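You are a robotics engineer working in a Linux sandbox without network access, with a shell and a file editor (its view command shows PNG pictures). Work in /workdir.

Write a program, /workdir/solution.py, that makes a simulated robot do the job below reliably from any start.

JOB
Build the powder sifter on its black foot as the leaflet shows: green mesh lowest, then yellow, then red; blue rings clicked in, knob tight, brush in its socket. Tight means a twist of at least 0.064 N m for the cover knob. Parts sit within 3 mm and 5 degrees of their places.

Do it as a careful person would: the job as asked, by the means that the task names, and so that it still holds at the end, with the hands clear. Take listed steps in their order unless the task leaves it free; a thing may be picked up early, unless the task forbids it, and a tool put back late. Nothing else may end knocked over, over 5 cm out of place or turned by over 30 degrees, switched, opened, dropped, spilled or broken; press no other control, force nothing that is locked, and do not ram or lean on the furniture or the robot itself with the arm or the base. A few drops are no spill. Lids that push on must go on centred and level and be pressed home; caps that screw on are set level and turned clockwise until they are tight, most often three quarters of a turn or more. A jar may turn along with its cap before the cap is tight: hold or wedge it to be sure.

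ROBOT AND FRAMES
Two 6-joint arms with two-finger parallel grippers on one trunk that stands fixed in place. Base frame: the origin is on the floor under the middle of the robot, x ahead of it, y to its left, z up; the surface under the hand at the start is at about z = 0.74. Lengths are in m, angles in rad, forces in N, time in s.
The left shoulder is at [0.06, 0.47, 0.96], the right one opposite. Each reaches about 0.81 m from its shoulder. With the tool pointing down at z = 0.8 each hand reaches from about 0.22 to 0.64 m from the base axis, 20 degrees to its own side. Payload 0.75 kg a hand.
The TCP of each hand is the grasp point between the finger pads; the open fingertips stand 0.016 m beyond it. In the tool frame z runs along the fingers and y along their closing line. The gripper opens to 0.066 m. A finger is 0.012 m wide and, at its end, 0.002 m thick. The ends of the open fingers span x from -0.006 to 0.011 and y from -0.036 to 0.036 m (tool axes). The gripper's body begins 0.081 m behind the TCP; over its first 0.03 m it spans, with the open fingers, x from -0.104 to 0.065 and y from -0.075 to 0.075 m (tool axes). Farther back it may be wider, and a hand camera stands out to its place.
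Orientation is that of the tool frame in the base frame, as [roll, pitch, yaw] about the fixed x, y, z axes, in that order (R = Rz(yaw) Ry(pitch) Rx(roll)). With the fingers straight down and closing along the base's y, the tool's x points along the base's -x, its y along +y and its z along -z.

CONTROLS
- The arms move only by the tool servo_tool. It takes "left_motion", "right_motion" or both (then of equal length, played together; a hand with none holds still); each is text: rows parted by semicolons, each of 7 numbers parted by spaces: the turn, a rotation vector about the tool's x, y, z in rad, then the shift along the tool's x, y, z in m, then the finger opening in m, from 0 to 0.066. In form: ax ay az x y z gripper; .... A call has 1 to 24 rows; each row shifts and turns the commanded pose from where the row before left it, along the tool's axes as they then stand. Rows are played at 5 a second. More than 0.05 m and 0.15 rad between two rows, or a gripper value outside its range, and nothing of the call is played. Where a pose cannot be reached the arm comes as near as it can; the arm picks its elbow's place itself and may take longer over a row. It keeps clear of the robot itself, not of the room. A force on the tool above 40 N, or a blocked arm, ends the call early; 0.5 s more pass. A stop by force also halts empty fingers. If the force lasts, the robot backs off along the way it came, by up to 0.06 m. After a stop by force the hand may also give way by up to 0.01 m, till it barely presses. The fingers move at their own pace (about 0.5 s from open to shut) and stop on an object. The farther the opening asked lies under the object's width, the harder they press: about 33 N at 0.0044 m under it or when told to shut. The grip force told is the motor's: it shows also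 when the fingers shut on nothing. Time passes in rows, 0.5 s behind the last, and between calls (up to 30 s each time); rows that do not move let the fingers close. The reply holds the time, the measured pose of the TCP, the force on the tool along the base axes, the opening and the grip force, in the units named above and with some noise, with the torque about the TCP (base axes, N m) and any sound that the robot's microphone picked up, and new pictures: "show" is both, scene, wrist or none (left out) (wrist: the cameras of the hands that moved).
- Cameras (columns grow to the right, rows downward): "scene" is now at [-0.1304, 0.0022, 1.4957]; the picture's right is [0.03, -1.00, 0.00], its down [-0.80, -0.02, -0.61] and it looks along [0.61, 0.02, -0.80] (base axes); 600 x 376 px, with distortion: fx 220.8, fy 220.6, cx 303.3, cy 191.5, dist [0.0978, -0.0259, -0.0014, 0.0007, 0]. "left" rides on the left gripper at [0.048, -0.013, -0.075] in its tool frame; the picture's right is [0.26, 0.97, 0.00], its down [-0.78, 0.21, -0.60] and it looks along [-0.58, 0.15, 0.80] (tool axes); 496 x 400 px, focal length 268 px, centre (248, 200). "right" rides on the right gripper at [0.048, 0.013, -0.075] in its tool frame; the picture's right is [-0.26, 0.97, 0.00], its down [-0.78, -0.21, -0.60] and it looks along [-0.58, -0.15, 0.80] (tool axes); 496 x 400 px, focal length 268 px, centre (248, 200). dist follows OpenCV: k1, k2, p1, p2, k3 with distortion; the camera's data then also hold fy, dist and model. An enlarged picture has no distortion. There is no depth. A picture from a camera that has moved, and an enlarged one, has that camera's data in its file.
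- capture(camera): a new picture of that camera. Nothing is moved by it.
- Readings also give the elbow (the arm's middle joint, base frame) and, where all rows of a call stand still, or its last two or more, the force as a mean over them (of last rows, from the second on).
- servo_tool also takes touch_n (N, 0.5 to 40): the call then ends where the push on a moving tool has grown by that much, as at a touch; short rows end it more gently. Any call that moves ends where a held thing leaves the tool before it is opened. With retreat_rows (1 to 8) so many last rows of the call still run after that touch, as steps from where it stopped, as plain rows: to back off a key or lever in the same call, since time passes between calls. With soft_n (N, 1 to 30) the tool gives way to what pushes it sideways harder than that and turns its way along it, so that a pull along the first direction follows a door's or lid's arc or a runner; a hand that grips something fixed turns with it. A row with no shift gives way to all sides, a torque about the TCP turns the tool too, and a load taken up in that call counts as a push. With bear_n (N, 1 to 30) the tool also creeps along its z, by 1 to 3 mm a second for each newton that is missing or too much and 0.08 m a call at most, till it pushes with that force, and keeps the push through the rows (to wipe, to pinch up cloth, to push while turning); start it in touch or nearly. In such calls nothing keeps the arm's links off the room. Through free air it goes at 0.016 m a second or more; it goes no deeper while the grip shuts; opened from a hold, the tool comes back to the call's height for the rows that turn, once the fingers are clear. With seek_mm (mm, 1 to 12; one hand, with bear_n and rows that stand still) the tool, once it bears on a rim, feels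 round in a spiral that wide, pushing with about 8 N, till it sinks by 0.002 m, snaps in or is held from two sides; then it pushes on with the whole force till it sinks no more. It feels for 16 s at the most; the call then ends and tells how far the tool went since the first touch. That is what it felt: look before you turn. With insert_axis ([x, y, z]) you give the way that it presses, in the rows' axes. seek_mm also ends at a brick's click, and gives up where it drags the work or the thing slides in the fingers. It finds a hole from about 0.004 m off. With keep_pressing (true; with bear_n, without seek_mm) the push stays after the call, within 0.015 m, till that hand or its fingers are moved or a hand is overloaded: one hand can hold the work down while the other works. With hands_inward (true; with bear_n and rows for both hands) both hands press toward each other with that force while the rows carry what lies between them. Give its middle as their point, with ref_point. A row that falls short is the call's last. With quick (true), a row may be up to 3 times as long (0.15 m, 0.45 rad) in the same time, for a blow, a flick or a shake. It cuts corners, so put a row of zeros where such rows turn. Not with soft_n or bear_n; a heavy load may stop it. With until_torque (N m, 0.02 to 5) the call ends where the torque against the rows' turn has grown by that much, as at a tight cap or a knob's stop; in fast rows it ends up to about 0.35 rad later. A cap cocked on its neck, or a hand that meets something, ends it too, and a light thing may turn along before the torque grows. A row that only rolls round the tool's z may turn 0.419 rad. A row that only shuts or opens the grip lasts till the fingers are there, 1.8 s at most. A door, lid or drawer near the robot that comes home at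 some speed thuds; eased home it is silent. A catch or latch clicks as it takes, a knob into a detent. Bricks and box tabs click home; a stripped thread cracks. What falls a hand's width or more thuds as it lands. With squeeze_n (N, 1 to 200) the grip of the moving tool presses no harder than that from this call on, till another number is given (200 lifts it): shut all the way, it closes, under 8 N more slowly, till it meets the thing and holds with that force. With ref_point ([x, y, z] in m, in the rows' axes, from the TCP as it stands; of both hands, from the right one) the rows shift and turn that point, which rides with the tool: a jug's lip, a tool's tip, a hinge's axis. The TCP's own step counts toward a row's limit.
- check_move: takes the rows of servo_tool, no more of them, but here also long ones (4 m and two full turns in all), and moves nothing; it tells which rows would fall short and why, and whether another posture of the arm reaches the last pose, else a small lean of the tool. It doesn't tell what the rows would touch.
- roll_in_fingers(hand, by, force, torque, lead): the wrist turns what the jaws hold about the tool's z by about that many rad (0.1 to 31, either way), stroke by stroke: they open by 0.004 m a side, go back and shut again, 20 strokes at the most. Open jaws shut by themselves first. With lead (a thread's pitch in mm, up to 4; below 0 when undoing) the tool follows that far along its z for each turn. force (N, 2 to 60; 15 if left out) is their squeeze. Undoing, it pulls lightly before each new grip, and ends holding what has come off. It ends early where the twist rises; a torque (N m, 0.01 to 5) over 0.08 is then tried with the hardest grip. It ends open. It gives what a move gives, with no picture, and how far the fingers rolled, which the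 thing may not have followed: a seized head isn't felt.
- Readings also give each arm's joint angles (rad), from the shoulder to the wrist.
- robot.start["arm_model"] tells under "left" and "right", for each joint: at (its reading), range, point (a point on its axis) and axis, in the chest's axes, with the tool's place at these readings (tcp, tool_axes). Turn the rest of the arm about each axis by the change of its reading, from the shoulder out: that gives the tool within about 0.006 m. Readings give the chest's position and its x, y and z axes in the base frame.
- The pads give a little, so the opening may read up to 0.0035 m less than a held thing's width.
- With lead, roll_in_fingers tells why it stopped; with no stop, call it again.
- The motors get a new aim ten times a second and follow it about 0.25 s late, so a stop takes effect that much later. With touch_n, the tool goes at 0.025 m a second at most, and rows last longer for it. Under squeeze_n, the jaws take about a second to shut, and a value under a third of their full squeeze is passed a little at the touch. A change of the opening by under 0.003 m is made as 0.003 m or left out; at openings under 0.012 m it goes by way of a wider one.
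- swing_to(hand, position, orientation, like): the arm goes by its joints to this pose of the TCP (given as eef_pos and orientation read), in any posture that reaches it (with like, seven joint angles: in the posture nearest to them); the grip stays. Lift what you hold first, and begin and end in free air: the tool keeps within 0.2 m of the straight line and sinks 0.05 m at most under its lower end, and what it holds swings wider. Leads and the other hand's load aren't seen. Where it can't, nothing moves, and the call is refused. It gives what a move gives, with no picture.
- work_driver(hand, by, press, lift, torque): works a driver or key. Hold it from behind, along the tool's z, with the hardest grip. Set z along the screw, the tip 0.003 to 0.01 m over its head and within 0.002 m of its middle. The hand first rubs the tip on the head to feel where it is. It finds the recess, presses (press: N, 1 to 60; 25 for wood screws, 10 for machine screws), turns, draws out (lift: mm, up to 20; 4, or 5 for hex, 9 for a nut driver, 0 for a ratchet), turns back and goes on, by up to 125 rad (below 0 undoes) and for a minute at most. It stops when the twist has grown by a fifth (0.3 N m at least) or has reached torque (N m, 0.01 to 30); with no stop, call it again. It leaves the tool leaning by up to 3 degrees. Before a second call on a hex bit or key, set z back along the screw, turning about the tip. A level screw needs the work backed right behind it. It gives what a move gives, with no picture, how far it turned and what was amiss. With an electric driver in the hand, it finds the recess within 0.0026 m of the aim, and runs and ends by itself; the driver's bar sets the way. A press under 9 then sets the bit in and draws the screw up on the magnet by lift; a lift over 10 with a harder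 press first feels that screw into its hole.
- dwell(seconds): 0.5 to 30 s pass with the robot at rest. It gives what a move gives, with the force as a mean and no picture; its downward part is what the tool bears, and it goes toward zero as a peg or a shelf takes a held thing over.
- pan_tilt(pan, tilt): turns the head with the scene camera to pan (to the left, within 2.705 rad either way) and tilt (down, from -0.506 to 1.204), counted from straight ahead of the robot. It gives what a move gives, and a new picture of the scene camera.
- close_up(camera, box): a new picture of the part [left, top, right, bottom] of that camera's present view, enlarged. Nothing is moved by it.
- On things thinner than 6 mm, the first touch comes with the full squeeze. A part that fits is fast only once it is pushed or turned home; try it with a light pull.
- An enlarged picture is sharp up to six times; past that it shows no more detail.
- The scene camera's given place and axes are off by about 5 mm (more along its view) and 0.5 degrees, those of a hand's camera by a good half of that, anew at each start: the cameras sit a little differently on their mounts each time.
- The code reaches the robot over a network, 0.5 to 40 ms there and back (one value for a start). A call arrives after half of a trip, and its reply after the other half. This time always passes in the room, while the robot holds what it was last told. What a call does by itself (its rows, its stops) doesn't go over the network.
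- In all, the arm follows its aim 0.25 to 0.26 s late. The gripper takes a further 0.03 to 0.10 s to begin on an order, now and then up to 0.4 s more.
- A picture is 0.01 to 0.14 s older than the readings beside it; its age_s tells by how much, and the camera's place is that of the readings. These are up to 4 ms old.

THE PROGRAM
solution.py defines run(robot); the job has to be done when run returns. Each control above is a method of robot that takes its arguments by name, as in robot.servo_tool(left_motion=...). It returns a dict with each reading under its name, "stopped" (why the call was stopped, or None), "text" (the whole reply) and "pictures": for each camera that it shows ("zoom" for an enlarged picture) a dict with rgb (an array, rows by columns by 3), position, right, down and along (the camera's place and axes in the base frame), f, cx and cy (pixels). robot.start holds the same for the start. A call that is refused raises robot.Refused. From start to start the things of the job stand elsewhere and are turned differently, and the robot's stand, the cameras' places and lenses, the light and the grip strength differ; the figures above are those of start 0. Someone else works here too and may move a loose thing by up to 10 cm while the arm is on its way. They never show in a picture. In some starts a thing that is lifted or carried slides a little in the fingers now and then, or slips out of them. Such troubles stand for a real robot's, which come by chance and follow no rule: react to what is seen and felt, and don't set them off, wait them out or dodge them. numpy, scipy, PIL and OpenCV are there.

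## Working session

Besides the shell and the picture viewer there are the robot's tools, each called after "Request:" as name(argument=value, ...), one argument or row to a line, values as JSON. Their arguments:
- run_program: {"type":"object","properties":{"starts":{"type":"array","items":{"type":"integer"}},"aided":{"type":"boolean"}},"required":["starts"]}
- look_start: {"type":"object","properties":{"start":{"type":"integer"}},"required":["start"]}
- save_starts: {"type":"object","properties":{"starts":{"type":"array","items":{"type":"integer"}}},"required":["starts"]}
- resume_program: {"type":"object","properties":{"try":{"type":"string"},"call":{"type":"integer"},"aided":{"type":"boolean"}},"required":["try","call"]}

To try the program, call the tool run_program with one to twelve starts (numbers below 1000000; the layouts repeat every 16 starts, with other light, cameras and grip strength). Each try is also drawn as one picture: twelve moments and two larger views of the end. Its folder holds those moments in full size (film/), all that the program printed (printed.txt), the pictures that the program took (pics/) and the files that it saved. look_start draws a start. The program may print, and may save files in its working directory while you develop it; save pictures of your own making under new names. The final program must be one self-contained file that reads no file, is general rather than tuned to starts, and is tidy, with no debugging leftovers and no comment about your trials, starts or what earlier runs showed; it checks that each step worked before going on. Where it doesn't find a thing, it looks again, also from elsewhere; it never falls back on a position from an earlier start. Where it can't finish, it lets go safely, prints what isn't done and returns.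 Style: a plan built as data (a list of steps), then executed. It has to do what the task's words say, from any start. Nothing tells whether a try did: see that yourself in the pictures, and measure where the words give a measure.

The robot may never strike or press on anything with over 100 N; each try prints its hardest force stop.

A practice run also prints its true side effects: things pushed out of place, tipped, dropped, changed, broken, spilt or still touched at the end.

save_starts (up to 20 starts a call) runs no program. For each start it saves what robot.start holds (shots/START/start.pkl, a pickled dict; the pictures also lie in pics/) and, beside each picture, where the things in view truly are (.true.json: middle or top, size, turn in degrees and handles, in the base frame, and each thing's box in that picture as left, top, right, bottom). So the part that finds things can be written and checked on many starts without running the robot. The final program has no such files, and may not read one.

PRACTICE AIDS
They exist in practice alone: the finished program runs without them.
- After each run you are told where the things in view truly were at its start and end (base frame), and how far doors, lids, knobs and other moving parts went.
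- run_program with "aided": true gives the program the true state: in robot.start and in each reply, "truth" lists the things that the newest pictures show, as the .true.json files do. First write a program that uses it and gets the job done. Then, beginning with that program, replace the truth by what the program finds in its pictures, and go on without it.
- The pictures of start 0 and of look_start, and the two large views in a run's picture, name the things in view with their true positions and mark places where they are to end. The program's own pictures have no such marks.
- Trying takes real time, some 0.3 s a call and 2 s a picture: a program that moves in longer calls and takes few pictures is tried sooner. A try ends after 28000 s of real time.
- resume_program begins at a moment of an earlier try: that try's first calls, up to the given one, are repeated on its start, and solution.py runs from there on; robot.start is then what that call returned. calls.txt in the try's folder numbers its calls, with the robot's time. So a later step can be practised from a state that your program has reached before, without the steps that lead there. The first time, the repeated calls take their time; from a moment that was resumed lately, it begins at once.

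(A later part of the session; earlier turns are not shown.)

```bash
cd /workdir/dev; cat src/f_survey.py src/g_place.py
```

```text
# ------------------------------------------------------------------ survey

class Chart:
    """A view laid out on a level plane, without the leaflet and what the known things, the foot first, cover."""
    CORNER, CELL, CELLS = np.array([0.14, -0.72]), 1.5 * MM, (460, 920)
    CHANNELS = {'red': ([0], [1, 2]), 'green': ([1], [0, 2]), 'blue': ([2], [0, 1]), 'yellow': ([0, 1], [2])}

    def __init__(self, view, level, known):
        self.places = np.dstack([np.moveaxis(np.indices(self.CELLS), 0, -1) * self.CELL + self.CORNER,
                                 np.full(self.CELLS, level)])
        pixels = view.project(self.places)
        self.rgb = sample(cv2.GaussianBlur(view.rgb.astype(np.float32), (0, 0), 0.8), pixels)
        shown = np.ones(view.rgb.shape[:2], np.float32)
        for thing in known:
            corners = view.project(around(thing.pose, 1.04 * thing.shape.radius + 2 * MM, 0, thing.shape.height))
            cv2.fillConvexPoly(shown, cv2.convexHull(np.clip(corners, -9999, 9999).astype(np.int32)), 0)
        self.free = sample(shown, pixels) * view.holds(pixels)
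        if known:
            offsets = self.places - known[0].pose.p
            self.free[(offsets[..., 0] > LEAFLET) & (abs(offsets[..., 1]) < 0.25)] = 0

    def mean(self, values, inner, outer, wave=np.ones_like):
        """The mean over an annulus about each cell, weighted by a function of the angle."""
        half = int(outer / self.CELL)
        x, y = (np.indices((2 * half + 1,) * 2) - half) * self.CELL
        ring = (np.hypot(x, y) >= inner) & (np.hypot(x, y) <= outer)
        kernel = ring * wave(np.arctan2(y, x)) / ring.sum()
        return cv2.filter2D(np.float32(values * self.free), -1, np.float32(kernel), borderType=cv2.BORDER_CONSTANT)

    def tinted(self, colour, inner, outer):
        strong, weak = self.CHANNELS[colour]
        tint = (self.rgb[..., strong].min(-1) - self.rgb[..., weak].max(-1)) / (self.rgb.sum(-1) + 25)
        usual = max(np.percentile(tint[self.free > 0], 88), 0)
        return self.mean(np.clip((tint - usual - 0.05) / 0.08, 0, 1), inner, outer)

    def standing_out(self, tones, sign, inner, outer):
        """How much lighter, or with a negative sign darker, a patch is than what lies round it."""
        usual = cv2.medianBlur(np.uint8(tones), int((3 * outer + 0.03) / self.CELL) | 1)
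        contrast = np.clip(3 * (sign * np.log((tones + 10) / (usual + 10.0)) - 0.15), 0, 1)
        return self.mean(contrast, inner, outer) - self.mean(contrast, 1.5 * outer, 1.5 * outer + 0.016)

    def roundness(self, inner, outer):
        across, along = (cv2.Sobel(np.sqrt(self.rgb), cv2.CV_32F, *order) for order in ((0, 1), (1, 0)))
        power = (across ** 2 + along ** 2).sum(-1)
        power += 12 * np.median(power[self.free > 0]) + 1e-6
        return (self.mean((across ** 2 - along ** 2).sum(-1) / power, inner, outer, lambda a: np.cos(2 * a))
                + self.mean(2 * (across * along).sum(-1) / power, inner, outer, lambda a: np.sin(2 * a)))

    def evidence(self, shape, colour):
        """How much each cell looks like the middle of such a part."""
        if shape is MESH:
            return self.tinted(colour, 0.036, 0.05)
        if shape is RING:
            return self.tinted('blue', 0.04, 0.056)
        if shape is BRUSH:
            return self.tinted('red', 0, 0.018)
        if shape is SWEEPER:
            return self.standing_out(self.rgb.min(-1), 1, 0.006, 0.012) * np.maximum(self.roundness(0.004, 0.015), 0)
        if shape in (FOOT, KNOB):
            return (self.standing_out(self.rgb.max(-1), -1, 0, shape.radius)
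                    * np.maximum(self.roundness(0.8 * shape.radius, shape.radius + 0.008), 0))
        return self.roundness(0.04, 0.06)

    def peaks(self, shape, colour, count):
        """The most evident places of such a part, each with its evidence."""
        if self.free.mean() < 0.01:
            return []
        evidence, places = self.evidence(shape, colour), []
        while len(places) < count and evidence.max() > 0.02:
            top = np.unravel_index(evidence.argmax(), evidence.shape)
            places.append((evidence[top], self.places[top]))
            cv2.circle(evidence, (int(top[1]), int(top[0])), int((shape.radius + 0.02) / self.CELL), 0, -1)
        return places


def search(view, kinds, known):
    """Finds in the view what it can of the listed kinds (shape, colour), which may look alike."""
    kinds, options, things = list(kinds), [], []
    hiders = [(thing.shape, thing.pose) for thing in known]
    for shape, colour in dict.fromkeys(kinds):
        height = {BRUSH: 0.048, MESH: 0.004, COVER: 0.01}.get(shape, min(0.7 * shape.height, 0.018))
        chart = Chart(view, BOARD + height, known)
        spread = np.array([1, 1, 0.5]) * np.clip(0.25 * shape.height + 0.08 * shape.radius, 0.004, 0.01)
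        tilt = (0.5 if shape in (FOOT, BRUSH) else 9) * DEG
        count = kinds.count((shape, colour)) if colour else len(kinds) + (2 if shape.radius > 0.03 else 5)
        for weight, place in chart.peaks(shape, colour, count):
            guesses = [Pose(place - height * UP)]
            if shape in (FRAME, PAN):
                guesses += likely_places(shape, guesses[0], view, 0.025, 1)
            for found in fits_from(guesses, shape, view, spread, tilt, hiders):
                log('   option', shape.name, '%.2f' % weight, place[:2], found.pose.p, '%.0f deg %.2f n %d' % (found.pose.tilt / DEG, found.score, found.count))  #DBG
                options.append((weight * (found.score - 0.33) * found.count, Thing(shape, found.pose, colour)))
    for merit, thing in sorted(options, key=lambda option: -option[0]):
        alone = all(norm(thing.middle[:2] - other.middle[:2]) > 0.8 * (thing.shape.radius + other.shape.radius)
                    for other in things)
        if merit > 0 and alone and thing.kind in kinds:
            kinds.remove(thing.kind)
            things.append(thing)
    return things


def survey(view, kinds, known):
    """As search, for any kinds; the plainest are found first and then no longer mislead."""
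    things = []
    for alike in ([MESH], [RING], [BRUSH], [FRAME, PAN, COVER], [KNOB], [SWEEPER]):
        things += search(view, [kind for kind in kinds if kind[0] in alike], known + things)
    return things


# ----------------------------------------------------------------- placing

class Hold:
    """A thing in a hand."""

    def __init__(self, arm, thing, grasp):
        self.arm, self.thing = arm, thing
        self.lean, self.side = grasp.lean, grasp.side
        tool = Grasp(thing.shape, 0, grasp.lean, grasp.side).tool
        self.shape = thing.shape.in_fingers(tool, max(arm.width, thing.shape.thickness - MM))
        self.nominal = self.offset = tool.inverse()      # the part in the tool's frame: as meant, and as seen

    @property
    def pose(self):
        return self.arm.pose * self.offset

    @property
    def firm(self):
        return self.arm.width > 0.5 * MM

    def check(self):
        if not self.firm:
            raise Setback('the %s has slipped out' % self.shape.name)

    def body(self):
        rings = [around(self.offset, radius, top, top) for radius, top in self.shape.bulk]
        return np.vstack([hand_points(self.arm.width), around(self.offset, self.shape.radius), *rings])

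    def measure(self, view, tool):
        """Finds a small part between the fingers in the view of their own camera."""
        shape, view = self.thing.shape, view.within(tool * self.nominal)
        found = fit(shape, HERE, [view], np.array([3, 0.7, 3]) * MM, np.array([1.5, 6]) * DEG)
        if found.score < 0.42:
            found = find(shape, HERE, view, 0.015, np.array([3, 12]) * DEG)
        if found.score < 0.42:
            raise Setback('the %s is not seen in the fingers' % shape.name)
        self.offset = self.nominal * found.pose


def as_hiders(things):
    return [(thing.shape, thing.pose) for thing in things]


class Eye:
    """A hand's camera, whose pictures an anchor ties to marks: parts of the stack that they show."""

    def __init__(self, arm):
        self.arm = arm
        self.anchor = HERE                      # from that hand's readings to the room

    @property
    def place(self):
        return (self.anchor * self.arm.pose * self.arm.mount).p

    def look(self, margin, *things):
        points = [around(thing.pose, thing.shape.radius + margin, -margin, thing.shape.height + margin) for thing in things]
        return self.arm.rig.look(self.arm.side, np.vstack(points), self.anchor)

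    def tie(self, view, mark, reach, tilt, stack):
        """Moves the anchor so that the mark is in its place; returns the view, moved with it."""
        hiders = as_hiders(thing for thing in stack if thing is not mark)
        found = find(mark.shape, mark.pose, view, reach, 0.1 * DEG if mark.shape.small else tilt, hiders)
        if found.score < 0.32:
            raise Setback('the %s is not seen in its place' % mark.shape.name)
        error = Pose.standing(found.pose.p, found.pose.axis) * mark.pose.inverse()
        self.anchor = error.inverse() * self.anchor
        return view.within(error)

    def settle_on(self, marks, stack, reach=0.035):
        """Ties the anchor to the first mark, roughly and then finely, and then to the others."""
        for mark, reach, tilt in [(marks[0], reach, 4 * DEG), (marks[0], 0.006, DEG)] + [(mark, 0.014, 0) for mark in marks[1:]]:
            self.tie(self.look(reach, mark), mark, reach, tilt, stack)


class Placing:
    """A held part on its way to its seat, seen by the other hand's camera and, if small, by its own too."""

    def __init__(self, step, base, marks, stack, hold, watcher, own):
        self.step, self.base, self.marks, self.stack = step, base, marks, stack
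        self.hold, self.arm, self.watcher, self.own = hold, hold.arm, watcher, own
        self.seen = None

    @property
    def seat(self):
        return self.base.pose.raised(self.step.seat)

    @property
    def held(self):
        return Thing(self.hold.shape, self.own.anchor * self.hold.pose)

    @property
    def height(self):
        return self.seen.p[2] - self.seat.p[2]

    def see(self):
        """Finds the held part anew; returns the way from it to its seat."""
        self.hold.check()
        ranges = ((0.006, 2 * DEG), (0.03, 6 * DEG))[self.seen is None:]
        ways = [self.see_twofold] * self.hold.shape.small + [self.see_from_aside]
        for way, (reach, tilt) in product(ways, ranges):
            try:
                self.seen = way(reach, tilt)
            except Setback as setback:
                log('   no sight', way.__name__, setback)  #DBG
                continue
            log('   gap', (self.seat.p - self.seen.p) * 1e3, 'tilt', self.seen.axis[:2] / DEG, self.arm.read('wrist_force'), 'w %.1f' % (self.arm.width * 1e3))  #DBG
            return self.seat.p - self.seen.p
        raise Setback('the %s is not seen in the fingers' % self.step.name)

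    def aside(self, reach, tilt):
        held = self.held
        return find(held.shape, held.pose, self.watcher.look(reach + 2 * MM, held), reach, tilt, as_hiders(self.stack))

    def see_from_aside(self, reach, tilt):
        """Finds the part with the watching camera alone, and corrects the holding hand's place by it."""
        found = self.aside(reach, tilt)
        if found.score < 0.3:
            raise Setback('the %s is not seen' % self.step.name)
        tool = found.pose * self.hold.offset.inverse()
        self.own.anchor = self.own.anchor.shifted(tool.p - (self.own.anchor * self.arm.pose).p)
        self.hold.offset = (self.own.anchor * self.arm.pose).inverse() * found.pose
        return found.pose

    def see_twofold(self, reach, tilt):
        """Finds the part and the marks with the holding hand's camera, and crosses its sight with the watcher's."""
        own, base = self.own, self.base
        view = own.look(reach, *self.marks, self.held)
        self.hold.measure(view, own.anchor * self.arm.pose)
        view.blinds.append((self.hold.thing.shape, self.held.pose))
        for mark in self.marks:
            view = own.tie(view, mark, max(reach, 0.012 * mark.shape.small), tilt, self.stack)
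        if base not in self.marks:
            hiders = as_hiders(thing for thing in self.stack if thing is not base)
            found = fit(base.shape, base.pose, [view], np.array([1, 1, 0.2]) * MM, 0.1 * DEG, hiders)
            base.pose = base.pose.shifted((found.pose.p - base.pose.p) * [1, 1, 0] * (0.6 if found.score > 0.4 else 0))
        near, far = self.held.pose, self.aside(0.008, 2 * DEG)
        if far.score > 0.42:
            sights = unit(near.p - np.array([own.place, self.watcher.place]))
            first, second = (np.eye(3) - 0.96 * np.outer(sight, sight) for sight in sights)
            log('   twofold', (far.pose.p - near.p) * 1e3, (far.pose.axis - near.axis)[:2] / DEG)  #DBG
            own.anchor = own.anchor.shifted(np.linalg.solve(first + second, second @ (far.pose.p - near.p)))
        return self.held.pose

    def shift(self, by):
        """The aim shifted by a vector of the room."""
        return self.arm.aim.shifted(by @ self.own.anchor.R)

    def line_up(self):
        """Brings the part level and true just over its first touch."""
        step = self.step
        for attempt in range(10):
            miss = self.see() + UP * (step.depth + (4 if attempt else 10) * MM)
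            level = self.seen.tilt < step.slant * (1 + 0.05 * attempt)
            if attempt and level and norm(miss[:2]) < step.play * (1 + 0.1 * attempt) and self.height > step.depth:
                return
            gain = 1.0 if attempt < 2 else 0.7
            aim = self.shift(gain * miss + UP * step.shape.radius * max(np.sin(self.seen.tilt) - 0.1, 0))
            righting = swing_between(self.seen.axis, UP) @ self.own.anchor.R
            steady = attempt > 1 and self.seen.tilt < 0.6 * step.slant
            self.arm.come_down_to(aim.turned(righting * (0 if steady else gain), (aim * self.hold.offset).p))
        raise Setback('the %s would not line up' % step.name)

    def sink(self, height):
        """Lowers the part to about that height over its seat; tells whether it went there, and stayed level."""
        for _ in range(3):
            before = self.height
            self.arm.glide(self.shift((self.seat.p - self.seen.p) * [0.5, 0.5, 1] + UP * height), step=0.003)
            self.see()
            if self.height < height + 1.2 * MM or self.height > before - 0.5 * MM or self.seen.tilt > 2.5 * self.step.slant:
                break
        return self.height < height + 2 * MM and self.seen.tilt < 2.5 * self.step.slant

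    def ease_on(self):
        """Edges a knob that has caught on its stud to the middle; lifted, it might take the cover along."""
        for _ in range(10):
            if self.height < self.step.left + 2.2 * MM:
                return True
            self.arm.glide(self.shift(unit((self.seat.p - self.seen.p) * [1, 1, 0]) * 1.3 * MM - 0.2 * MM * UP))
            self.see()
        return False

    def lower(self):
        """Lowers the part till little is left of its way, and begins anew if it catches at its first touch."""
        step = self.step
        for _ in range(4):
            self.line_up()
            entered = self.sink(step.depth - 4 * MM)
            if self.ease_on() if step.screws else entered:
                if self.height > step.left + 1.5 * MM:
                    self.sink(step.left)
                return
            self.arm.rise(UP * max(step.depth + 0.012 - self.height, 0.005))
        raise Setback('the %s catches on the %s' % (step.name, self.base.shape.name))


class Screwing:
    """Turns the knob home.  A leaning wrist can't roll it, so the whole hand goes round it, stroke by stroke."""
    LIGHT, FIRM = 6, 14     # N, pushes that keep the cover from turning along: on the way down, and at the end
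    SQUEEZE = 25            # N
    TIGHT = 0.064           # N m

    def __init__(self, arm, knob, step, tools):
        self.arm, self.seat, self.tools = arm, step.seat, tools
        self.knob, self.height = knob, step.left    # its pose by the arm's readings, and its height over its seat
        self.poses = [knob * tool for tool in tools]
        joints = np.array([arm.model.joints(pose) for pose in self.poses])
        self.leads = np.tanh(np.gradient(joints, axis=0) / 0.008) * 0.62 * Arm.FRICTION

    def aims(self, sense):
        """The aims for the stroke, forward or back, which lead each joint by its friction."""
        joints = [self.arm.solve(pose) for pose in self.poses]
        return [self.arm.model.forward(q - self.arm.sag(q) + sense * lead) for q, lead in zip(joints, self.leads)]

    def see(self, reach=0.008):
        """Finds the cover, and the knob on its axis."""
        guess = self.knob.raised(-self.seat - self.height)
        view = self.arm.rig.look(self.arm.side, around(guess, COVER.radius + reach, 0, 0.05))
        cover = find(COVER, guess, view, reach, 2 * DEG + 2 * reach, [(KNOB, self.knob)])
        knob = fit(KNOB, cover.pose.raised(self.seat + self.height), [view], np.array([0.5, 0.5, 2]) * MM, 0.1 * DEG)
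        log('   knob on cover', (cover.pose.into(knob.pose.p) - [0, 0, self.seat]) * 1e3, 'scores %.2f %.2f' % (cover.score, knob.score))  #DBG
        if min(cover.score, knob.score) < 0.33:
            raise Setback('the knob is not seen on the cover')
        self.knob = Pose.standing(knob.pose.p, cover.pose.axis)
        self.height = cover.pose.into(knob.pose.p)[2] - self.seat

    def go(self, aims):
        if self.arm.follow(aims):
            raise Setback('the %s arm was stopped at the knob' % self.arm.side)

    def approach(self):
        """Comes down from over the knob with wide open fingers, and goes to the stroke's beginning."""
        middle = len(self.tools) // 2
        self.arm.grip(0.056, 2)
        self.see(0.03)
        self.see()
        self.poses = [self.knob.raised(0.01) * tool for tool in self.tools]
        self.arm.glide(self.aims(-1)[middle], step=0.012)
        self.go(self.aims(-1)[middle::-1])

    def rehearse(self):
        """Goes through a stroke with open fingers, and corrects its poses by what is seen; returns the worst miss."""
        aims, stations = self.aims(1), range(1, len(self.tools))
        reached, knobs = [], []
        for index in stations:
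            self.go([aims[index]])
            reached.append(self.arm.pose)
            if index % 3 == 1 or index == stations[-1]:
                self.see()
                knobs.append((index, *self.knob.p, *self.knob.axis))
        indices, *columns = np.transpose(knobs)
        worst = 0
        for index, pose in zip(stations, reached):
            knob = np.array([np.interp(index, indices, column) for column in columns])
            wanted = Pose.standing(knob[:3], knob[3:]) * self.tools[index]
            miss, twist = wanted.p - pose.p, rotvec(wanted.R @ pose.R.T) * [1, 1, 0]
            log('   station', index, 'K', knob[:3] * 1e3, knob[3:5] / DEG, 'miss', miss * 1e3, twist / DEG)  #DBG
            self.poses[index] = self.poses[index].turned(twist, self.poses[index].p).shifted(miss)
            worst = max(worst, norm(miss))
        self.poses[0] = self.poses[1] * self.tools[1].inverse() * self.tools[0]
        self.go(self.aims(-1)[::-1])
        return worst

    def stroke(self, push, trim):
        """Grips, turns while pushing down and leaning by trim, lets go and looks; returns the twist that was read."""
        arm, aims, before = self.arm, self.aims(1), self.height
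        pressed = [arm.pressing(aim.shifted(trim), push) for aim in aims]
        self.go(aims[:2])
        arm.grip(0.0, 1, squeeze_n=self.SQUEEZE)
        if abs(arm.width - KNOB.thickness) > 5 * MM:
            raise Setback('the knob is not between the fingers')
        self.go([aims[1].towards(pressed[1], 0.6)] + pressed[2:])
        twist = arm.read('ft_torque') @ self.knob.axis
        log('   turned w %.1f' % (arm.width * 1e3), 'twist %.3f' % twist, arm.read('ft_torque'), arm.read('wrist_force'), 'lag', (arm.pose.p - (self.knob * self.tools[-1]).p) * 1e3, rotvec(arm.pose.R @ (self.knob * self.tools[-1]).R.T) / DEG)  #DBG
        self.go([aims[-1].shifted(trim)])
        arm.grip(KNOB.thickness + 14 * MM, 1, squeeze_n=200)
        self.see()
        self.poses = [pose.shifted(UP * (self.height - before)) for pose in self.poses]
        self.go(self.aims(-1)[::-1])
        return twist

    def run_down(self, offset):
        """Strokes till the knob sinks no more under a firm push, and eases the stack back by its offset meanwhile."""
        home, trim = self.knob.p - offset, np.zeros(3)
        half_turn = int(np.ceil(np.pi / norm(rotvec(self.tools[2].R @ self.tools[-1].R.T))))       # in strokes
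        heights, pushes, twists, idle = [self.height], [self.LIGHT], [], 0
        for _ in range(24 * half_turn):
            twists.append(self.stroke(pushes[-1], trim))
            heights.append(self.height)
            drift = (self.knob.p - home) * [1, 1, 0]
            log('STROKE', len(twists), 'push', pushes[-1], 'height %.2f twist %.3f' % (self.height * 1e3, twists[-1]), 'drift', drift * 1e3, 'trim', trim * 1e3)  #DBG
            trim = np.clip(trim - 0.35 * drift, -4 * MM, 4 * MM)
            sinks = len(twists) < half_turn or heights[-1 - half_turn] - self.height > 0.2 * MM
            down = self.height < 0.6 * MM
            idle += down and not sinks and self.LIGHT not in pushes[-half_turn:]
            tight = np.mean(twists[-2:]) - np.percentile(twists, 40) > self.TIGHT
            if idle > 5 or (idle > 1 and tight and norm(drift) < 1.2 * MM):
                return
            pushes.append(self.LIGHT if sinks and not down else self.FIRM)
        raise Setback('the knob does not go down')
```

```bash
cd /workdir/dev; cat src/h_work.py src/z_main.py
```

```text
# -------------------------------------------------------------------- work

class Builder:
    """Carries out the steps, and knows what lies about and what has been built."""

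    def __init__(self, robot, plan):
        self.rig = Rig(robot)
        self.arms = list(self.rig.arms.values())
        self.left_to_do = list(plan)
        self.loose, self.built = [], []
        self.hold = None
        self.vacated = []                                       # places on the board that parts were taken from
        self.shunned = []                                       # the holds in which the step has failed
        self.delivered = False                                  # whether the step's part may lie on the stack
        self.disturbed = False                                  # whether the board has to be surveyed anew
        self.scene_error = np.zeros(3)                          # of the scene camera's given place
        self.watchers = {arm: Eye(arm) for arm in self.arms}    # of a hand that stands back from the stack
        self.carriers = {arm: Eye(arm) for arm in self.arms}    # of a hand that is over it

    def other(self, arm):
        return self.rig.arms[OTHER[arm.side]]

    def topmost(self, shape):
        return [thing for thing in self.built if thing.shape is shape][-1]

    def seat(self, step):
        return self.topmost(step.base).pose.raised(step.seat)

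    def marks(self, step):
        return [self.topmost(shape) for shape in step.marks]

    # ------------------------------------------------------------ getting about

    def space(self, without=()):
        return Space([thing for thing in self.built + self.loose if thing not in without], self.built[:1])

    def space_at_seat(self, step):
        """The free space for a hand at the step's seat; its grips suit what lies under that."""
        under = [thing for thing in self.built if thing.shape is not SOCKET and step.shape is not BRUSH]
        return self.space(under + [thing for thing in self.loose if self.beneath(thing)])

    def beneath(self, thing):
        return [part for part in self.built if norm((thing.pose.p - part.pose.p)[:2]) < part.shape.radius]

    def space_at(self, thing):
        """The free space for a hand that takes the thing from the board, or off the stack."""
        return self.space([thing] + self.beneath(thing))

    def body(self, arm):
        return self.hold.body() if self.hold and self.hold.arm is arm else hand_points(arm.width)

    def park(self, arm):
        if norm(arm.pose.p - parking_pose(arm).p) > 0.04:
            self.swing(arm, parking_pose(arm))

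    def swing(self, arm, goal):
        for stop in route(arm, arm.against_sag(goal), self.body(arm), self.space()):
            arm.swing(*stop)

    def travel(self, arm, goal, make_room=True):
        """Swings to the goal, after parking the other arm if it is in the way."""
        other, body = self.other(arm), self.body(arm)
        way = poses_along(arm, route(arm, arm.against_sag(goal), body, self.space()))
        if make_room and min(distance_between(pose.out(body), other.pose.out(self.body(other))) for pose in way) < 0.06:
            self.park(other)
        try:
            self.swing(arm, goal)
        except Refusal:
            self.park(other)
            self.park(arm)
            self.swing(arm, goal)

    def post(self, arm, target, others):
        """Brings a hand to where it watches the target, clear of those points."""
        self.travel(arm, best_post(arm, target, self.space(), others), make_room=False)
        if arm.opening != WIDE:
            arm.grip(WIDE, 2)
        return self.watchers[arm]

    # ------------------------------------------------------------------ finding

    def missing(self):
        """The kinds of the parts that are still needed, but have not been found."""
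        known = [thing.kind for thing in self.loose + ([self.hold.thing] if self.hold else [])]
        return list((Counter(step.kind for step in self.left_to_do) - Counter(known)).elements())

    def overview(self):
        for arm in self.arms:
            self.park(arm)
        view = self.rig.panorama()
        view.pose = view.pose.shifted(-self.scene_error)
        return view

    def get_bearings(self):
        """Finds the foot and the parts with the scene camera, and ties their places to what the hands see."""
        view = self.overview()
        for arm in self.arms:
            self.rig.measure_mount(arm)
        self.built = search(view, [(FOOT, None)], [])
        if not self.built:
            raise Setback('the foot is not to be seen')
        foot = self.built[0]
        sight = foot.pose.p - view.pose.p
        nearer = sight * (BOARD - foot.pose.p[2]) / sight[2]
        foot.pose, view.pose = Pose(foot.pose.p + nearer), view.pose.shifted(nearer)
        self.loose = survey(view, self.missing(), self.built)
        errors, sockets = [], []
        for arm in self.arms:
            eye = self.post(arm, foot.middle, self.other(arm).pose.out(hand_points(WIDE)))
            eye.anchor = HERE
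            eye.settle_on([foot], [], 0.05)
            errors.append((foot.pose.p - eye.anchor.into(foot.pose.p)) * [1, 1, 0])
            socket = Thing(SOCKET, foot.pose.shifted(SOCKET_ON_FOOT))
            sockets.append(find(SOCKET, socket.pose, eye.look(0.02, socket), 0.02, 0.1 * DEG, as_hiders([foot])))
            self.park(arm)
        way = sum((found.pose.p - foot.pose.p) * found.score ** 4 for found in sockets)
        log('socket', [(s.pose.p - foot.pose.p) * 1e3 for s in sockets], [s.score for s in sockets], 'errors', errors)  #DBG
        self.built.append(Thing(SOCKET, foot.pose.shifted(about(2, azimuth_of(-way)) @ SOCKET_ON_FOOT)))
        error = np.mean(errors, axis=0)
        self.scene_error += error - nearer
        for thing in self.built + self.loose:
            thing.pose = thing.pose.shifted(-error)
        for eye in self.watchers.values():
            eye.anchor = eye.anchor.shifted(-error)

    def look_for(self, kind):
        """Surveys the board anew, and then with the hands' cameras till a part of the kind is found."""
        view = self.overview()
        self.loose = [thing for thing in self.loose if self.delivered and self.beneath(thing)]
        self.loose += survey(view, self.missing(), self.built)
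        self.disturbed = False
        for arm in self.arms:
            for lookout in lookouts(arm, self.built[0].pose.p):
                if any(thing.kind == kind for thing in self.loose):
                    return
                self.travel(arm, lookout)
                self.loose += search(self.rig.look(arm.side), [kind], self.built + self.loose)
        if not any(thing.kind == kind for thing in self.loose):
            raise Setback('the %s is nowhere to be seen' % kind[0].name)

    def sight(self, arm, shape, guess, reach, tilt):
        """Where the hand's own camera finds a part, by that hand's readings."""
        found = find(shape, guess, self.rig.look(arm.side, around(guess, shape.radius + reach, 0, shape.height)), reach, tilt)
        if found.score < 0.36:
            raise Lost('the %s is not where it was' % shape.name)
        return found.pose

    # ------------------------------------------------------------------ picking

    def best_put(self, step, arm, lean, side):
        cost, put = best_put(arm, step.shape, self.seat(step), step.depth + HOVER, lean, side, self.space_at_seat(step))
        return cost + 3 * sum(hold.arm is arm and hold.lean >= lean for hold in self.shunned), put

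    def carries(self, step, things):
        """The ways to take one of the things to the seat in one hand: cost, thing, arm and grasp."""
        ways = [(np.inf, None, None, None)]
        for arm in self.arms:
            for lean, side in step.grips:
                cost = self.best_put(step, arm, lean, side)[0]
                cost += 1.5 * lean + (0.8 if side * arm.model.shoulder[1] < 0 else 0)
                for thing in things if cost < np.inf else ():
                    more, grasp = best_pick(arm, thing, lean, side, self.space_at(thing))
                    ways.append((cost + more, thing, arm, grasp))
        return ways

    def free_spots(self, thing):
        """Poses on the board, near the foot or where parts have lain, at which there is room for the thing."""
        spots = self.built[0].pose.p + [(x, y, 0) for x in (-0.14, -0.08, -0.02, 0.04) for y in np.arange(-5, 6) * 0.05]
        spots = np.vstack([spots, *self.vacated])
        gaps = self.space([thing]).gaps(spots) - thing.shape.bulk[:, 0].max()
        return [Pose(spot) for spot, gap in zip(spots, gaps) if gap > min(0.02, gaps.max() - 0.005)]

    def relay_spot(self, step, thing, arm, grasp):
        """The best spot to set the thing down on for a better carry: cost of both moves, pose and grasp."""
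        space, options = self.space([thing]), [(np.inf, None, None)]
        onward = [(hand, lean, side, self.best_put(step, hand, lean, side)[0]) for hand in self.arms for lean, side in step.grips]
        onward = sorted((way for way in onward if way[3] < np.inf), key=lambda way: way[3] + 1.5 * way[1])[:3]
        for spot in self.free_spots(thing):
            cost, put = best_put(arm, step.shape, spot, HOVER, grasp.lean, grasp.side, space)
            if cost < np.inf:
                ways = [more + best_pick(hand, Thing(step.shape, spot), lean, side, space)[0] for hand, lean, side, more in onward]
                options.append((cost + min(ways + [30]), spot, put))
        return min(options, key=lambda option: option[0])

    def choose(self, step):
        """The thing, arm and grasp to begin with, and whether they take it all the way to its seat."""
        things = [thing for thing in self.loose if thing.kind == step.kind]
        things = [thing for thing in things if self.beneath(thing)] or things
        cost, *direct = min(self.carries(step, things), key=lambda way: way[0])
        log('choice', cost)  #DBG
        if cost < 4.5 or (cost < np.inf and step.shape is BRUSH):
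            return (*direct, True)
        picks = [(*best_pick(arm, thing, lean, side, self.space_at(thing)), thing, arm)
                 for thing in things for arm in self.arms for lean, side in step.grips]
        picks = sorted((pick for pick in picks if pick[0] < np.inf), key=lambda pick: pick[0] + 3 * abs(pick[1].lean - 22 * DEG))
        for more, grasp, thing, arm in picks[:4] if step.shape is not BRUSH else ():
            if more + self.relay_spot(step, thing, arm, grasp)[0] + 2 < cost:
                return thing, arm, grasp, False
        if cost == np.inf:
            raise Lost('there is no way to take the %s' % step.name)
        return (*direct, True)

    def fetch(self, step):
        """Takes a part for the step in a grip that suits its seat, by way of the board if need be."""
        for _ in range(5):
            if self.disturbed or not any(thing.kind == step.kind for thing in self.loose):
                self.look_for(step.kind)
            thing, arm, grasp, direct = self.choose(step)
            log('plan', arm.side, 'lean %.0f' % (grasp.lean / DEG), thing.pose.p, direct)  #DBG
            self.travel(arm, best_view(arm, thing, thing.pose * grasp.tool, self.space()))
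            if arm.opening != thing.shape.opening:
                arm.grip(thing.shape.opening)
            before = thing.pose
            thing.pose = self.sight(arm, thing.shape, before, 0.03, (12 if thing.shape is SWEEPER else 5) * DEG)
            cost, grasp = best_pick(arm, thing, grasp.lean, grasp.side, self.space_at(thing), as_it_stands=True)
            if cost == np.inf or norm(thing.pose.axis - before.axis) > 8 * DEG:
                continue
            self.pick(arm, thing, grasp)
            if direct:
                return
            self.put_aside(step)
        raise Setback('the %s could not be brought into a good grip' % step.name)

    def pick(self, arm, thing, grasp):
        """Brings the fingers over the thing, lowers them, grips and lifts."""
        shape, part = thing.shape, thing.pose
        gap = 0.015 if shape is BRUSH else max(shape.height - shape.pinch_height, 0.008) + 0.012
        over = arm.against_sag((part * grasp.tool).shifted(gap * part.axis))
        arm.swing(over.shifted(0.018 * part.axis), arm.joints)
        for _ in range(4):
            arm.come_down_to(over, part.axis)
            part = self.sight(arm, shape, part, 0.01, 2 * DEG)
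            wanted = (part * grasp.tool).shifted(gap * part.axis)
            miss = wanted.p - arm.pose.p
            log('   miss', miss * 1e3, 'q', arm.joints)  #DBG
            if norm(np.cross(miss, part.axis)) < 1.6 * MM:
                break
            over = arm.aim.turned(rotvec(wanted.R @ arm.pose.R.T), arm.aim.p).shifted(miss)
        for left in (5 * MM, 0):
            miss = (part * grasp.tool).p - arm.pose.p
            down = min(miss @ part.axis + left, -0.1 * MM)
            arm.glide(arm.aim.shifted(down * part.axis + 0.5 * (miss - (miss @ part.axis) * part.axis)), step=0.005)
            if left:
                part = self.sight(arm, shape, part, 0.006, 1 * DEG)
        log('   at grasp', part.R.T @ (arm.pose.p - (part * grasp.tool).p) * 1e3, arm.read('wrist_force'))  #DBG
        arm.grip(0.0, 4)
        log('   width', arm.width)  #DBG
        if not max(0.6 * shape.thickness - 2.5 * MM, 0.5 * MM) < arm.width < shape.thickness + 3 * MM:
            arm.grip(shape.opening)
            raise Lost('the %s was missed' % shape.name)
        self.hold, self.delivered = Hold(arm, thing, grasp), False
        self.loose.remove(thing)
        self.vacated.append(np.append(thing.pose.p[:2], BOARD))
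        arm.rise(UP * (0.045 if shape is BRUSH else 0.03))
        self.hold.check()

    def put_aside(self, step):
        """Sets the held part down on the board, where it is easy to take again."""
        hold = self.hold
        arm, thing = hold.arm, hold.thing
        cost, spot, put = self.relay_spot(step, thing, arm, hold)
        if cost == np.inf:
            raise Setback('there is no room to set the %s down' % step.name)
        tool = spot * put.tool
        self.travel(arm, tool.shifted(0.045 * UP))
        hold.check()
        arm.come_down_to(arm.against_sag(tool.shifted(0.02 * UP)))
        arm.follow(arm.line(arm.aim, arm.aim.shifted(-0.035 * UP), 0.004), touch_n=4)
        log('   aside', (arm.pose.p - tool.p) * 1e3, arm.read('wrist_force'))  #DBG
        thing.pose = Pose(np.append(hold.pose.p[:2], BOARD))
        self.loose.append(thing)
        self.delivered = False
        self.let_go(0.0)

    def let_go(self, depth):
        arm, shape = self.hold.arm, self.hold.shape
        arm.grip(shape.thickness + 12 * MM)
        self.hold = None
        if shape is BRUSH:
            arm.glide(arm.aim.shifted(0.015 * UP).raised(-0.05), step=0.012)
        else:
            arm.rise(UP * (shape.height - shape.pinch_height + depth + 0.012))

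    # ------------------------------------------------------------------ building

    def watch(self, arm, step, others):
        """Posts a hand where its camera sees the step's seat, clear of those points, and ties it to the stack."""
        watcher = self.post(arm, self.seat(step).p + UP * (step.depth + 0.5 * step.shape.middle), others)
        watcher.settle_on(self.marks(step), self.built)
        return watcher

    def place(self, step):
        """Brings the held part over its seat and fits it, while the other hand watches; returns that hand's eye."""
        hold, seat = self.hold, self.seat(step)
        arm, own = hold.arm, self.carriers[hold.arm]
        cost, put = self.best_put(step, arm, hold.lean, hold.side)
        if cost == np.inf:
            raise Setback('the %s is not held so that it reaches its seat' % step.name)
        hover = seat.raised(step.depth + HOVER) * put.tool
        body = hand_points(step.shape.thickness)
        taken = np.vstack([pose.out(body) for pose in (seat * put.tool, hover, waiting_pose(hover))])
        bias = own.anchor.into(hover.p) - hover.p
        self.travel(arm, waiting_pose(hover).shifted(bias))
        hold.check()
        watcher = self.watch(self.other(arm), step, taken)
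        hold.check()
        self.delivered = True
        self.swing(arm, waiting_pose(hover).shifted(bias))
        arm.swing(arm.against_sag(hover.shifted(bias)))
        placing = Placing(step, self.topmost(step.base), self.marks(step), self.built, hold, watcher, own)
        placing.lower()
        if step.clicks:
            self.click_in(placing)
        else:
            self.let_go(step.depth)
        self.swing(arm, waiting_pose(hover))
        return watcher

    def click_in(self, placing):
        """Presses a ring home with the holding hand on one side and the other hand's fingertips opposite."""
        arm, seat, height = placing.arm, placing.seat, placing.height
        other, eye = self.other(arm), placing.watcher
        rests = {arm: placing.shift(UP * (1.5 * MM - height))}
        tool = placing.own.anchor * arm.pose
        inward = azimuth_of(tool.out(TIP) - seat.p)
        spot = RING.height * UP - 49.5 * MM * heading(inward)
        press = best_press(other, seat.p + spot, inward, self.space(self.built), tool.out(hand_points(arm.width)))
        post, hover = other.aim, (eye.anchor.inverse() * press).shifted(0.022 * UP)
        other.swing(other.against_sag(hover.raised(-0.07)))
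        other.glide(other.against_sag(hover), step=0.02, opening=0.0)
        ring = eye.anchor.inverse() * seat.raised(height)
        for attempt in range(4):
            ring = self.sight(other, RING.in_fingers(seat.inverse() * tool, arm.width), ring, 0.02, 3 * DEG)
            miss = ring.out(spot) - other.pose.out(HEEL)
            log('   presser miss', miss * 1e3)  #DBG
            if attempt and norm(np.cross(miss, ring.axis)) < 2 * MM:
                break
            other.come_down_to(other.aim.shifted(miss + 0.008 * ring.axis))
            miss = -0.008 * ring.axis
        rests[other] = other.aim.shifted(miss + (1.5 * MM - height) * UP)
        self.rig.move({hand: [hand.aim.towards(rest, share) for share in (0.4, 0.7, 0.9, 1)] for hand, rest in rests.items()})
        for force in (4, 7, 9, 11, 13, 15):
            aims = {hand: hand.pressing(rest, force) for hand, rest in rests.items()}
            self.rig.move({hand: [hand.aim.towards(aim, 0.5), aim, aim, aim] for hand, aim in aims.items()})
            log('   press', force, *[(h.side, h.pose.p * 1e3, h.read('wrist_force')) for h in rests])  #DBG
            if self.clicked():
                break
        self.rig.move({hand: [hand.aim.towards(rest, share) for share in (0.5, 1, 1)] for hand, rest in rests.items()})
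        if self.clicked():
            self.let_go(placing.step.depth)
        other.rise(0.015 * UP)
        other.glide(other.aim.raised(-0.07), step=0.025, opening=WIDE)
        other.swing(post)
        if not self.clicked():
            raise Setback('the ring did not click')

    def clicked(self):
        """Whether a snap has been heard since the last part was added."""
        return self.rig.snaps > 0

    def inspect(self, step, watcher):
        """Where the watcher sees the step's part on the stack; None if it doesn't."""
        placed = Thing(step.shape, self.seat(step), step.colour)
        for reach, tilt in ((0.008, 3 * DEG), (0.03, 10 * DEG)):
            found = find(step.shape, placed.pose, watcher.look(reach + 2 * MM, placed), reach, tilt, as_hiders(self.built))
            log('SEATED', step.shape.name, (found.pose.p - placed.pose.p) * 1e3, found.pose.axis[:2] / DEG, found.score)  #DBG
            if found.score > 0.4 and found.pose.p[2] > placed.pose.p[2] - 5 * MM:
                return found.pose
        return None

    def confirm(self, step, watcher=None):
        """Whether the part sits in its place, seen from both sides if need be; if it doesn't, it counts as loose."""
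        self.loose = [thing for thing in self.loose if thing.kind != step.kind or not self.beneath(thing)]
        seen = watcher and self.inspect(step, watcher)
        for arm in self.arms:
            if not (seen and step.sits(seen, self.seat(step))):
                self.park(self.other(arm))
                seen = self.inspect(step, self.watch(arm, step, self.other(arm).pose.out(hand_points(WIDE)))) or seen
        if seen and step.sits(seen, self.seat(step)) and (self.clicked() or not step.clicks):
            return True
        if seen:
            self.loose.append(Thing(step.shape, seen, step.colour))
        self.delivered, self.disturbed = bool(seen), not seen
        return False

    def stack_offset(self, top):
        """How far the part on top stands off the foot's axis, by the crossed sights of both hands."""
        foot, weights, pulls = self.built[0], np.zeros((3, 3)), np.zeros(3)
        for arm in self.arms:
            self.park(self.other(arm))
            eye = self.post(arm, foot.pose.p + 0.07 * UP, self.other(arm).pose.out(hand_points(WIDE)))
            eye.settle_on([foot], self.built)
            found = find(top.shape, top.pose, eye.look(0.014, top), 0.012, 0.5 * DEG, as_hiders(self.built))
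            log('   OFFSET', arm.side, (found.pose.p - top.pose.p) * 1e3, found.score, eye.place)  #DBG
            if found.score > 0.36:
                sight = unit(top.pose.p - eye.place)
                weight = np.eye(3) - 0.98 * np.outer(sight, sight)
                weights, pulls = weights + weight, pulls + weight @ (found.pose.p - top.pose.p)
        return np.linalg.solve(weights + 0.03 * np.eye(3), pulls) * [1, 1, 0]

    def tighten(self, step):
        """Screws the knob down till it is tight."""
        seat = self.seat(step)
        offset = self.stack_offset(Thing(KNOB, seat.raised(step.left)))
        log('OFFSET', offset * 1e3)  #DBG
        arm = min(self.arms, key=lambda arm: norm(arm.model.shoulder - seat.p))
        self.park(self.other(arm))
        knob = self.carriers[arm].anchor.inverse() * seat.raised(step.left)
        tools = best_stroke(arm, knob, self.space_at_seat(step))
        log('stroke', arm.side, len(tools), 'lean %.0f' % (180 - tools[0].tilt / DEG))  #DBG
        self.travel(arm, (knob * tools[len(tools) // 2]).shifted(0.04 * UP))
        screwing = Screwing(arm, knob, step, tools)
        screwing.approach()
        for _ in range(3):
            if screwing.rehearse() < 1.5 * MM:
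                break
        screwing.run_down(offset)
        arm.rise(0.04 * UP)

    # ---------------------------------------------------------------- the steps

    def add(self, step):
        """Adds the step's part to the stack; after a setback it takes up the work where that stands."""
        if self.hold or not (self.delivered and self.confirm(step)):
            if not self.hold:
                self.fetch(step)
            if not self.confirm(step, self.place(step)):
                raise Setback('the %s does not sit right' % step.name)
        if step.screws:
            self.tighten(step)
        self.built.append(Thing(step.shape, self.seat(step), step.colour))
        self.left_to_do.remove(step)
        self.delivered, self.shunned, self.rig.snaps = False, [], 0

    def free_hands(self):
        """Opens a hand that has no part to carry, and lifts both off what they may touch."""
        if self.hold and not self.hold.firm:
            self.hold, self.disturbed = None, True
        for arm in self.arms:
            if arm.opening == 0 and not (self.hold and self.hold.arm is arm):
                arm.grip(min(arm.width + 14 * MM, WIDE), 2, squeeze_n=200)
            if arm.aim and self.space().clearance(arm.pose, self.body(arm)) < 0.02:
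                arm.back_off()

    def persist(self, action, *step):
        """Tries the action till it works.  A part that won't go in is taken anew, and a lost one is looked for."""
        for attempt in range(ATTEMPTS):
            try:
                if attempt:
                    self.free_hands()
                if attempt and attempt % 2 == 0 and self.hold and self.hold.thing.shape is not BRUSH:
                    self.shunned.append(self.hold)
                    self.put_aside(*step)
                return action(*step)
            except Setback as setback:
                log('SETBACK', setback)  #DBG
                self.disturbed |= isinstance(setback, Lost)
                trouble = setback
        raise trouble

    def stand_down(self):
        """Sets down what is still held, and takes the hands away."""
        self.free_hands()
        if self.hold:
            self.put_aside(self.left_to_do[0])
        for arm in self.arms:
            self.park(arm)


# -------------------------------------------------------------------- plan

class Step:
    """One part to add, with lengths in mm.

    seat is the height of its underside over that of its base, depth the way from first touch down
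    to the seat, play how far off the middle it may be lowered, and left the way left as it is let go.
    The cameras take their bearings from the marks, which are the base if none are named.
    """

    def __init__(self, shape, base, seat, depth, play, left=1.5, colour=None, marks=(), clicks=False, screws=False,
                 least_lean=0):
        self.shape, self.base, self.colour, self.marks = shape, base, colour, marks or (base,)
        self.seat, self.depth, self.play, self.left = seat * MM, depth * MM, play * MM, left * MM
        self.clicks, self.screws = clicks, screws
        self.slant = (2.5 if shape.small else 1.3) * DEG
        self.grips = list(product(LEANS[LEANS >= least_lean * DEG], (-1, 1) if shape.pinch_radius else (0,)))
        self.kind = (shape, colour)
        self.name = ' '.join(filter(None, (colour, shape.name)))

    def sits(self, pose, seat):
        """Whether a part seen at the pose is in its seat; one that screws on need only be on its thread."""
        x, y, z = pose.p - seat.p
        highest = (8 if self.screws else 3.5 if self.shape.small else 2.5) * MM
        return np.hypot(x, y) < 6 * MM and -4 * MM < z < highest and pose.tilt < 1.8 * self.slant


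def sieve(colour, base, seat):
    return [Step(FRAME, base, seat, 7, 0.9),
            Step(MESH, FRAME, 25, 12, 0.7, colour=colour),
            Step(RING, FRAME, 29.7, 7.3, 0.8, left=2.5, clicks=True),
            Step(SWEEPER, MESH, 4, 18, 1.2, left=7, marks=(RING,))]


PLAN = [Step(PAN, FOOT, 14.4, 8.3, 1.0),
        *sieve('green', PAN, 29), *sieve('yellow', RING, 12.3), *sieve('red', RING, 12.3),
        Step(COVER, RING, 13.3, 6, 0.9),
        Step(KNOB, COVER, 23, 11, 0.9, left=6, screws=True),
        Step(BRUSH, SOCKET, -2.5, 29, 1.1, left=6, marks=(FOOT, SOCKET), least_lean=29)]


def run(robot):
    builder = Builder(robot, PLAN)
    try:
        builder.persist(builder.get_bearings)
        for step in PLAN:
            log('STEP', step.name)  #DBG
            builder.persist(builder.add, step)
        print('The sifter is built.')
    except Setback as setback:
        print('Stopped, as %s. Not done: %s.' % (setback, ', '.join(step.name for step in builder.left_to_do)))
    try:
        builder.persist(builder.stand_down)
    except Setback as setback:
        print('The hands could not be taken away, as %s.' % setback)
```

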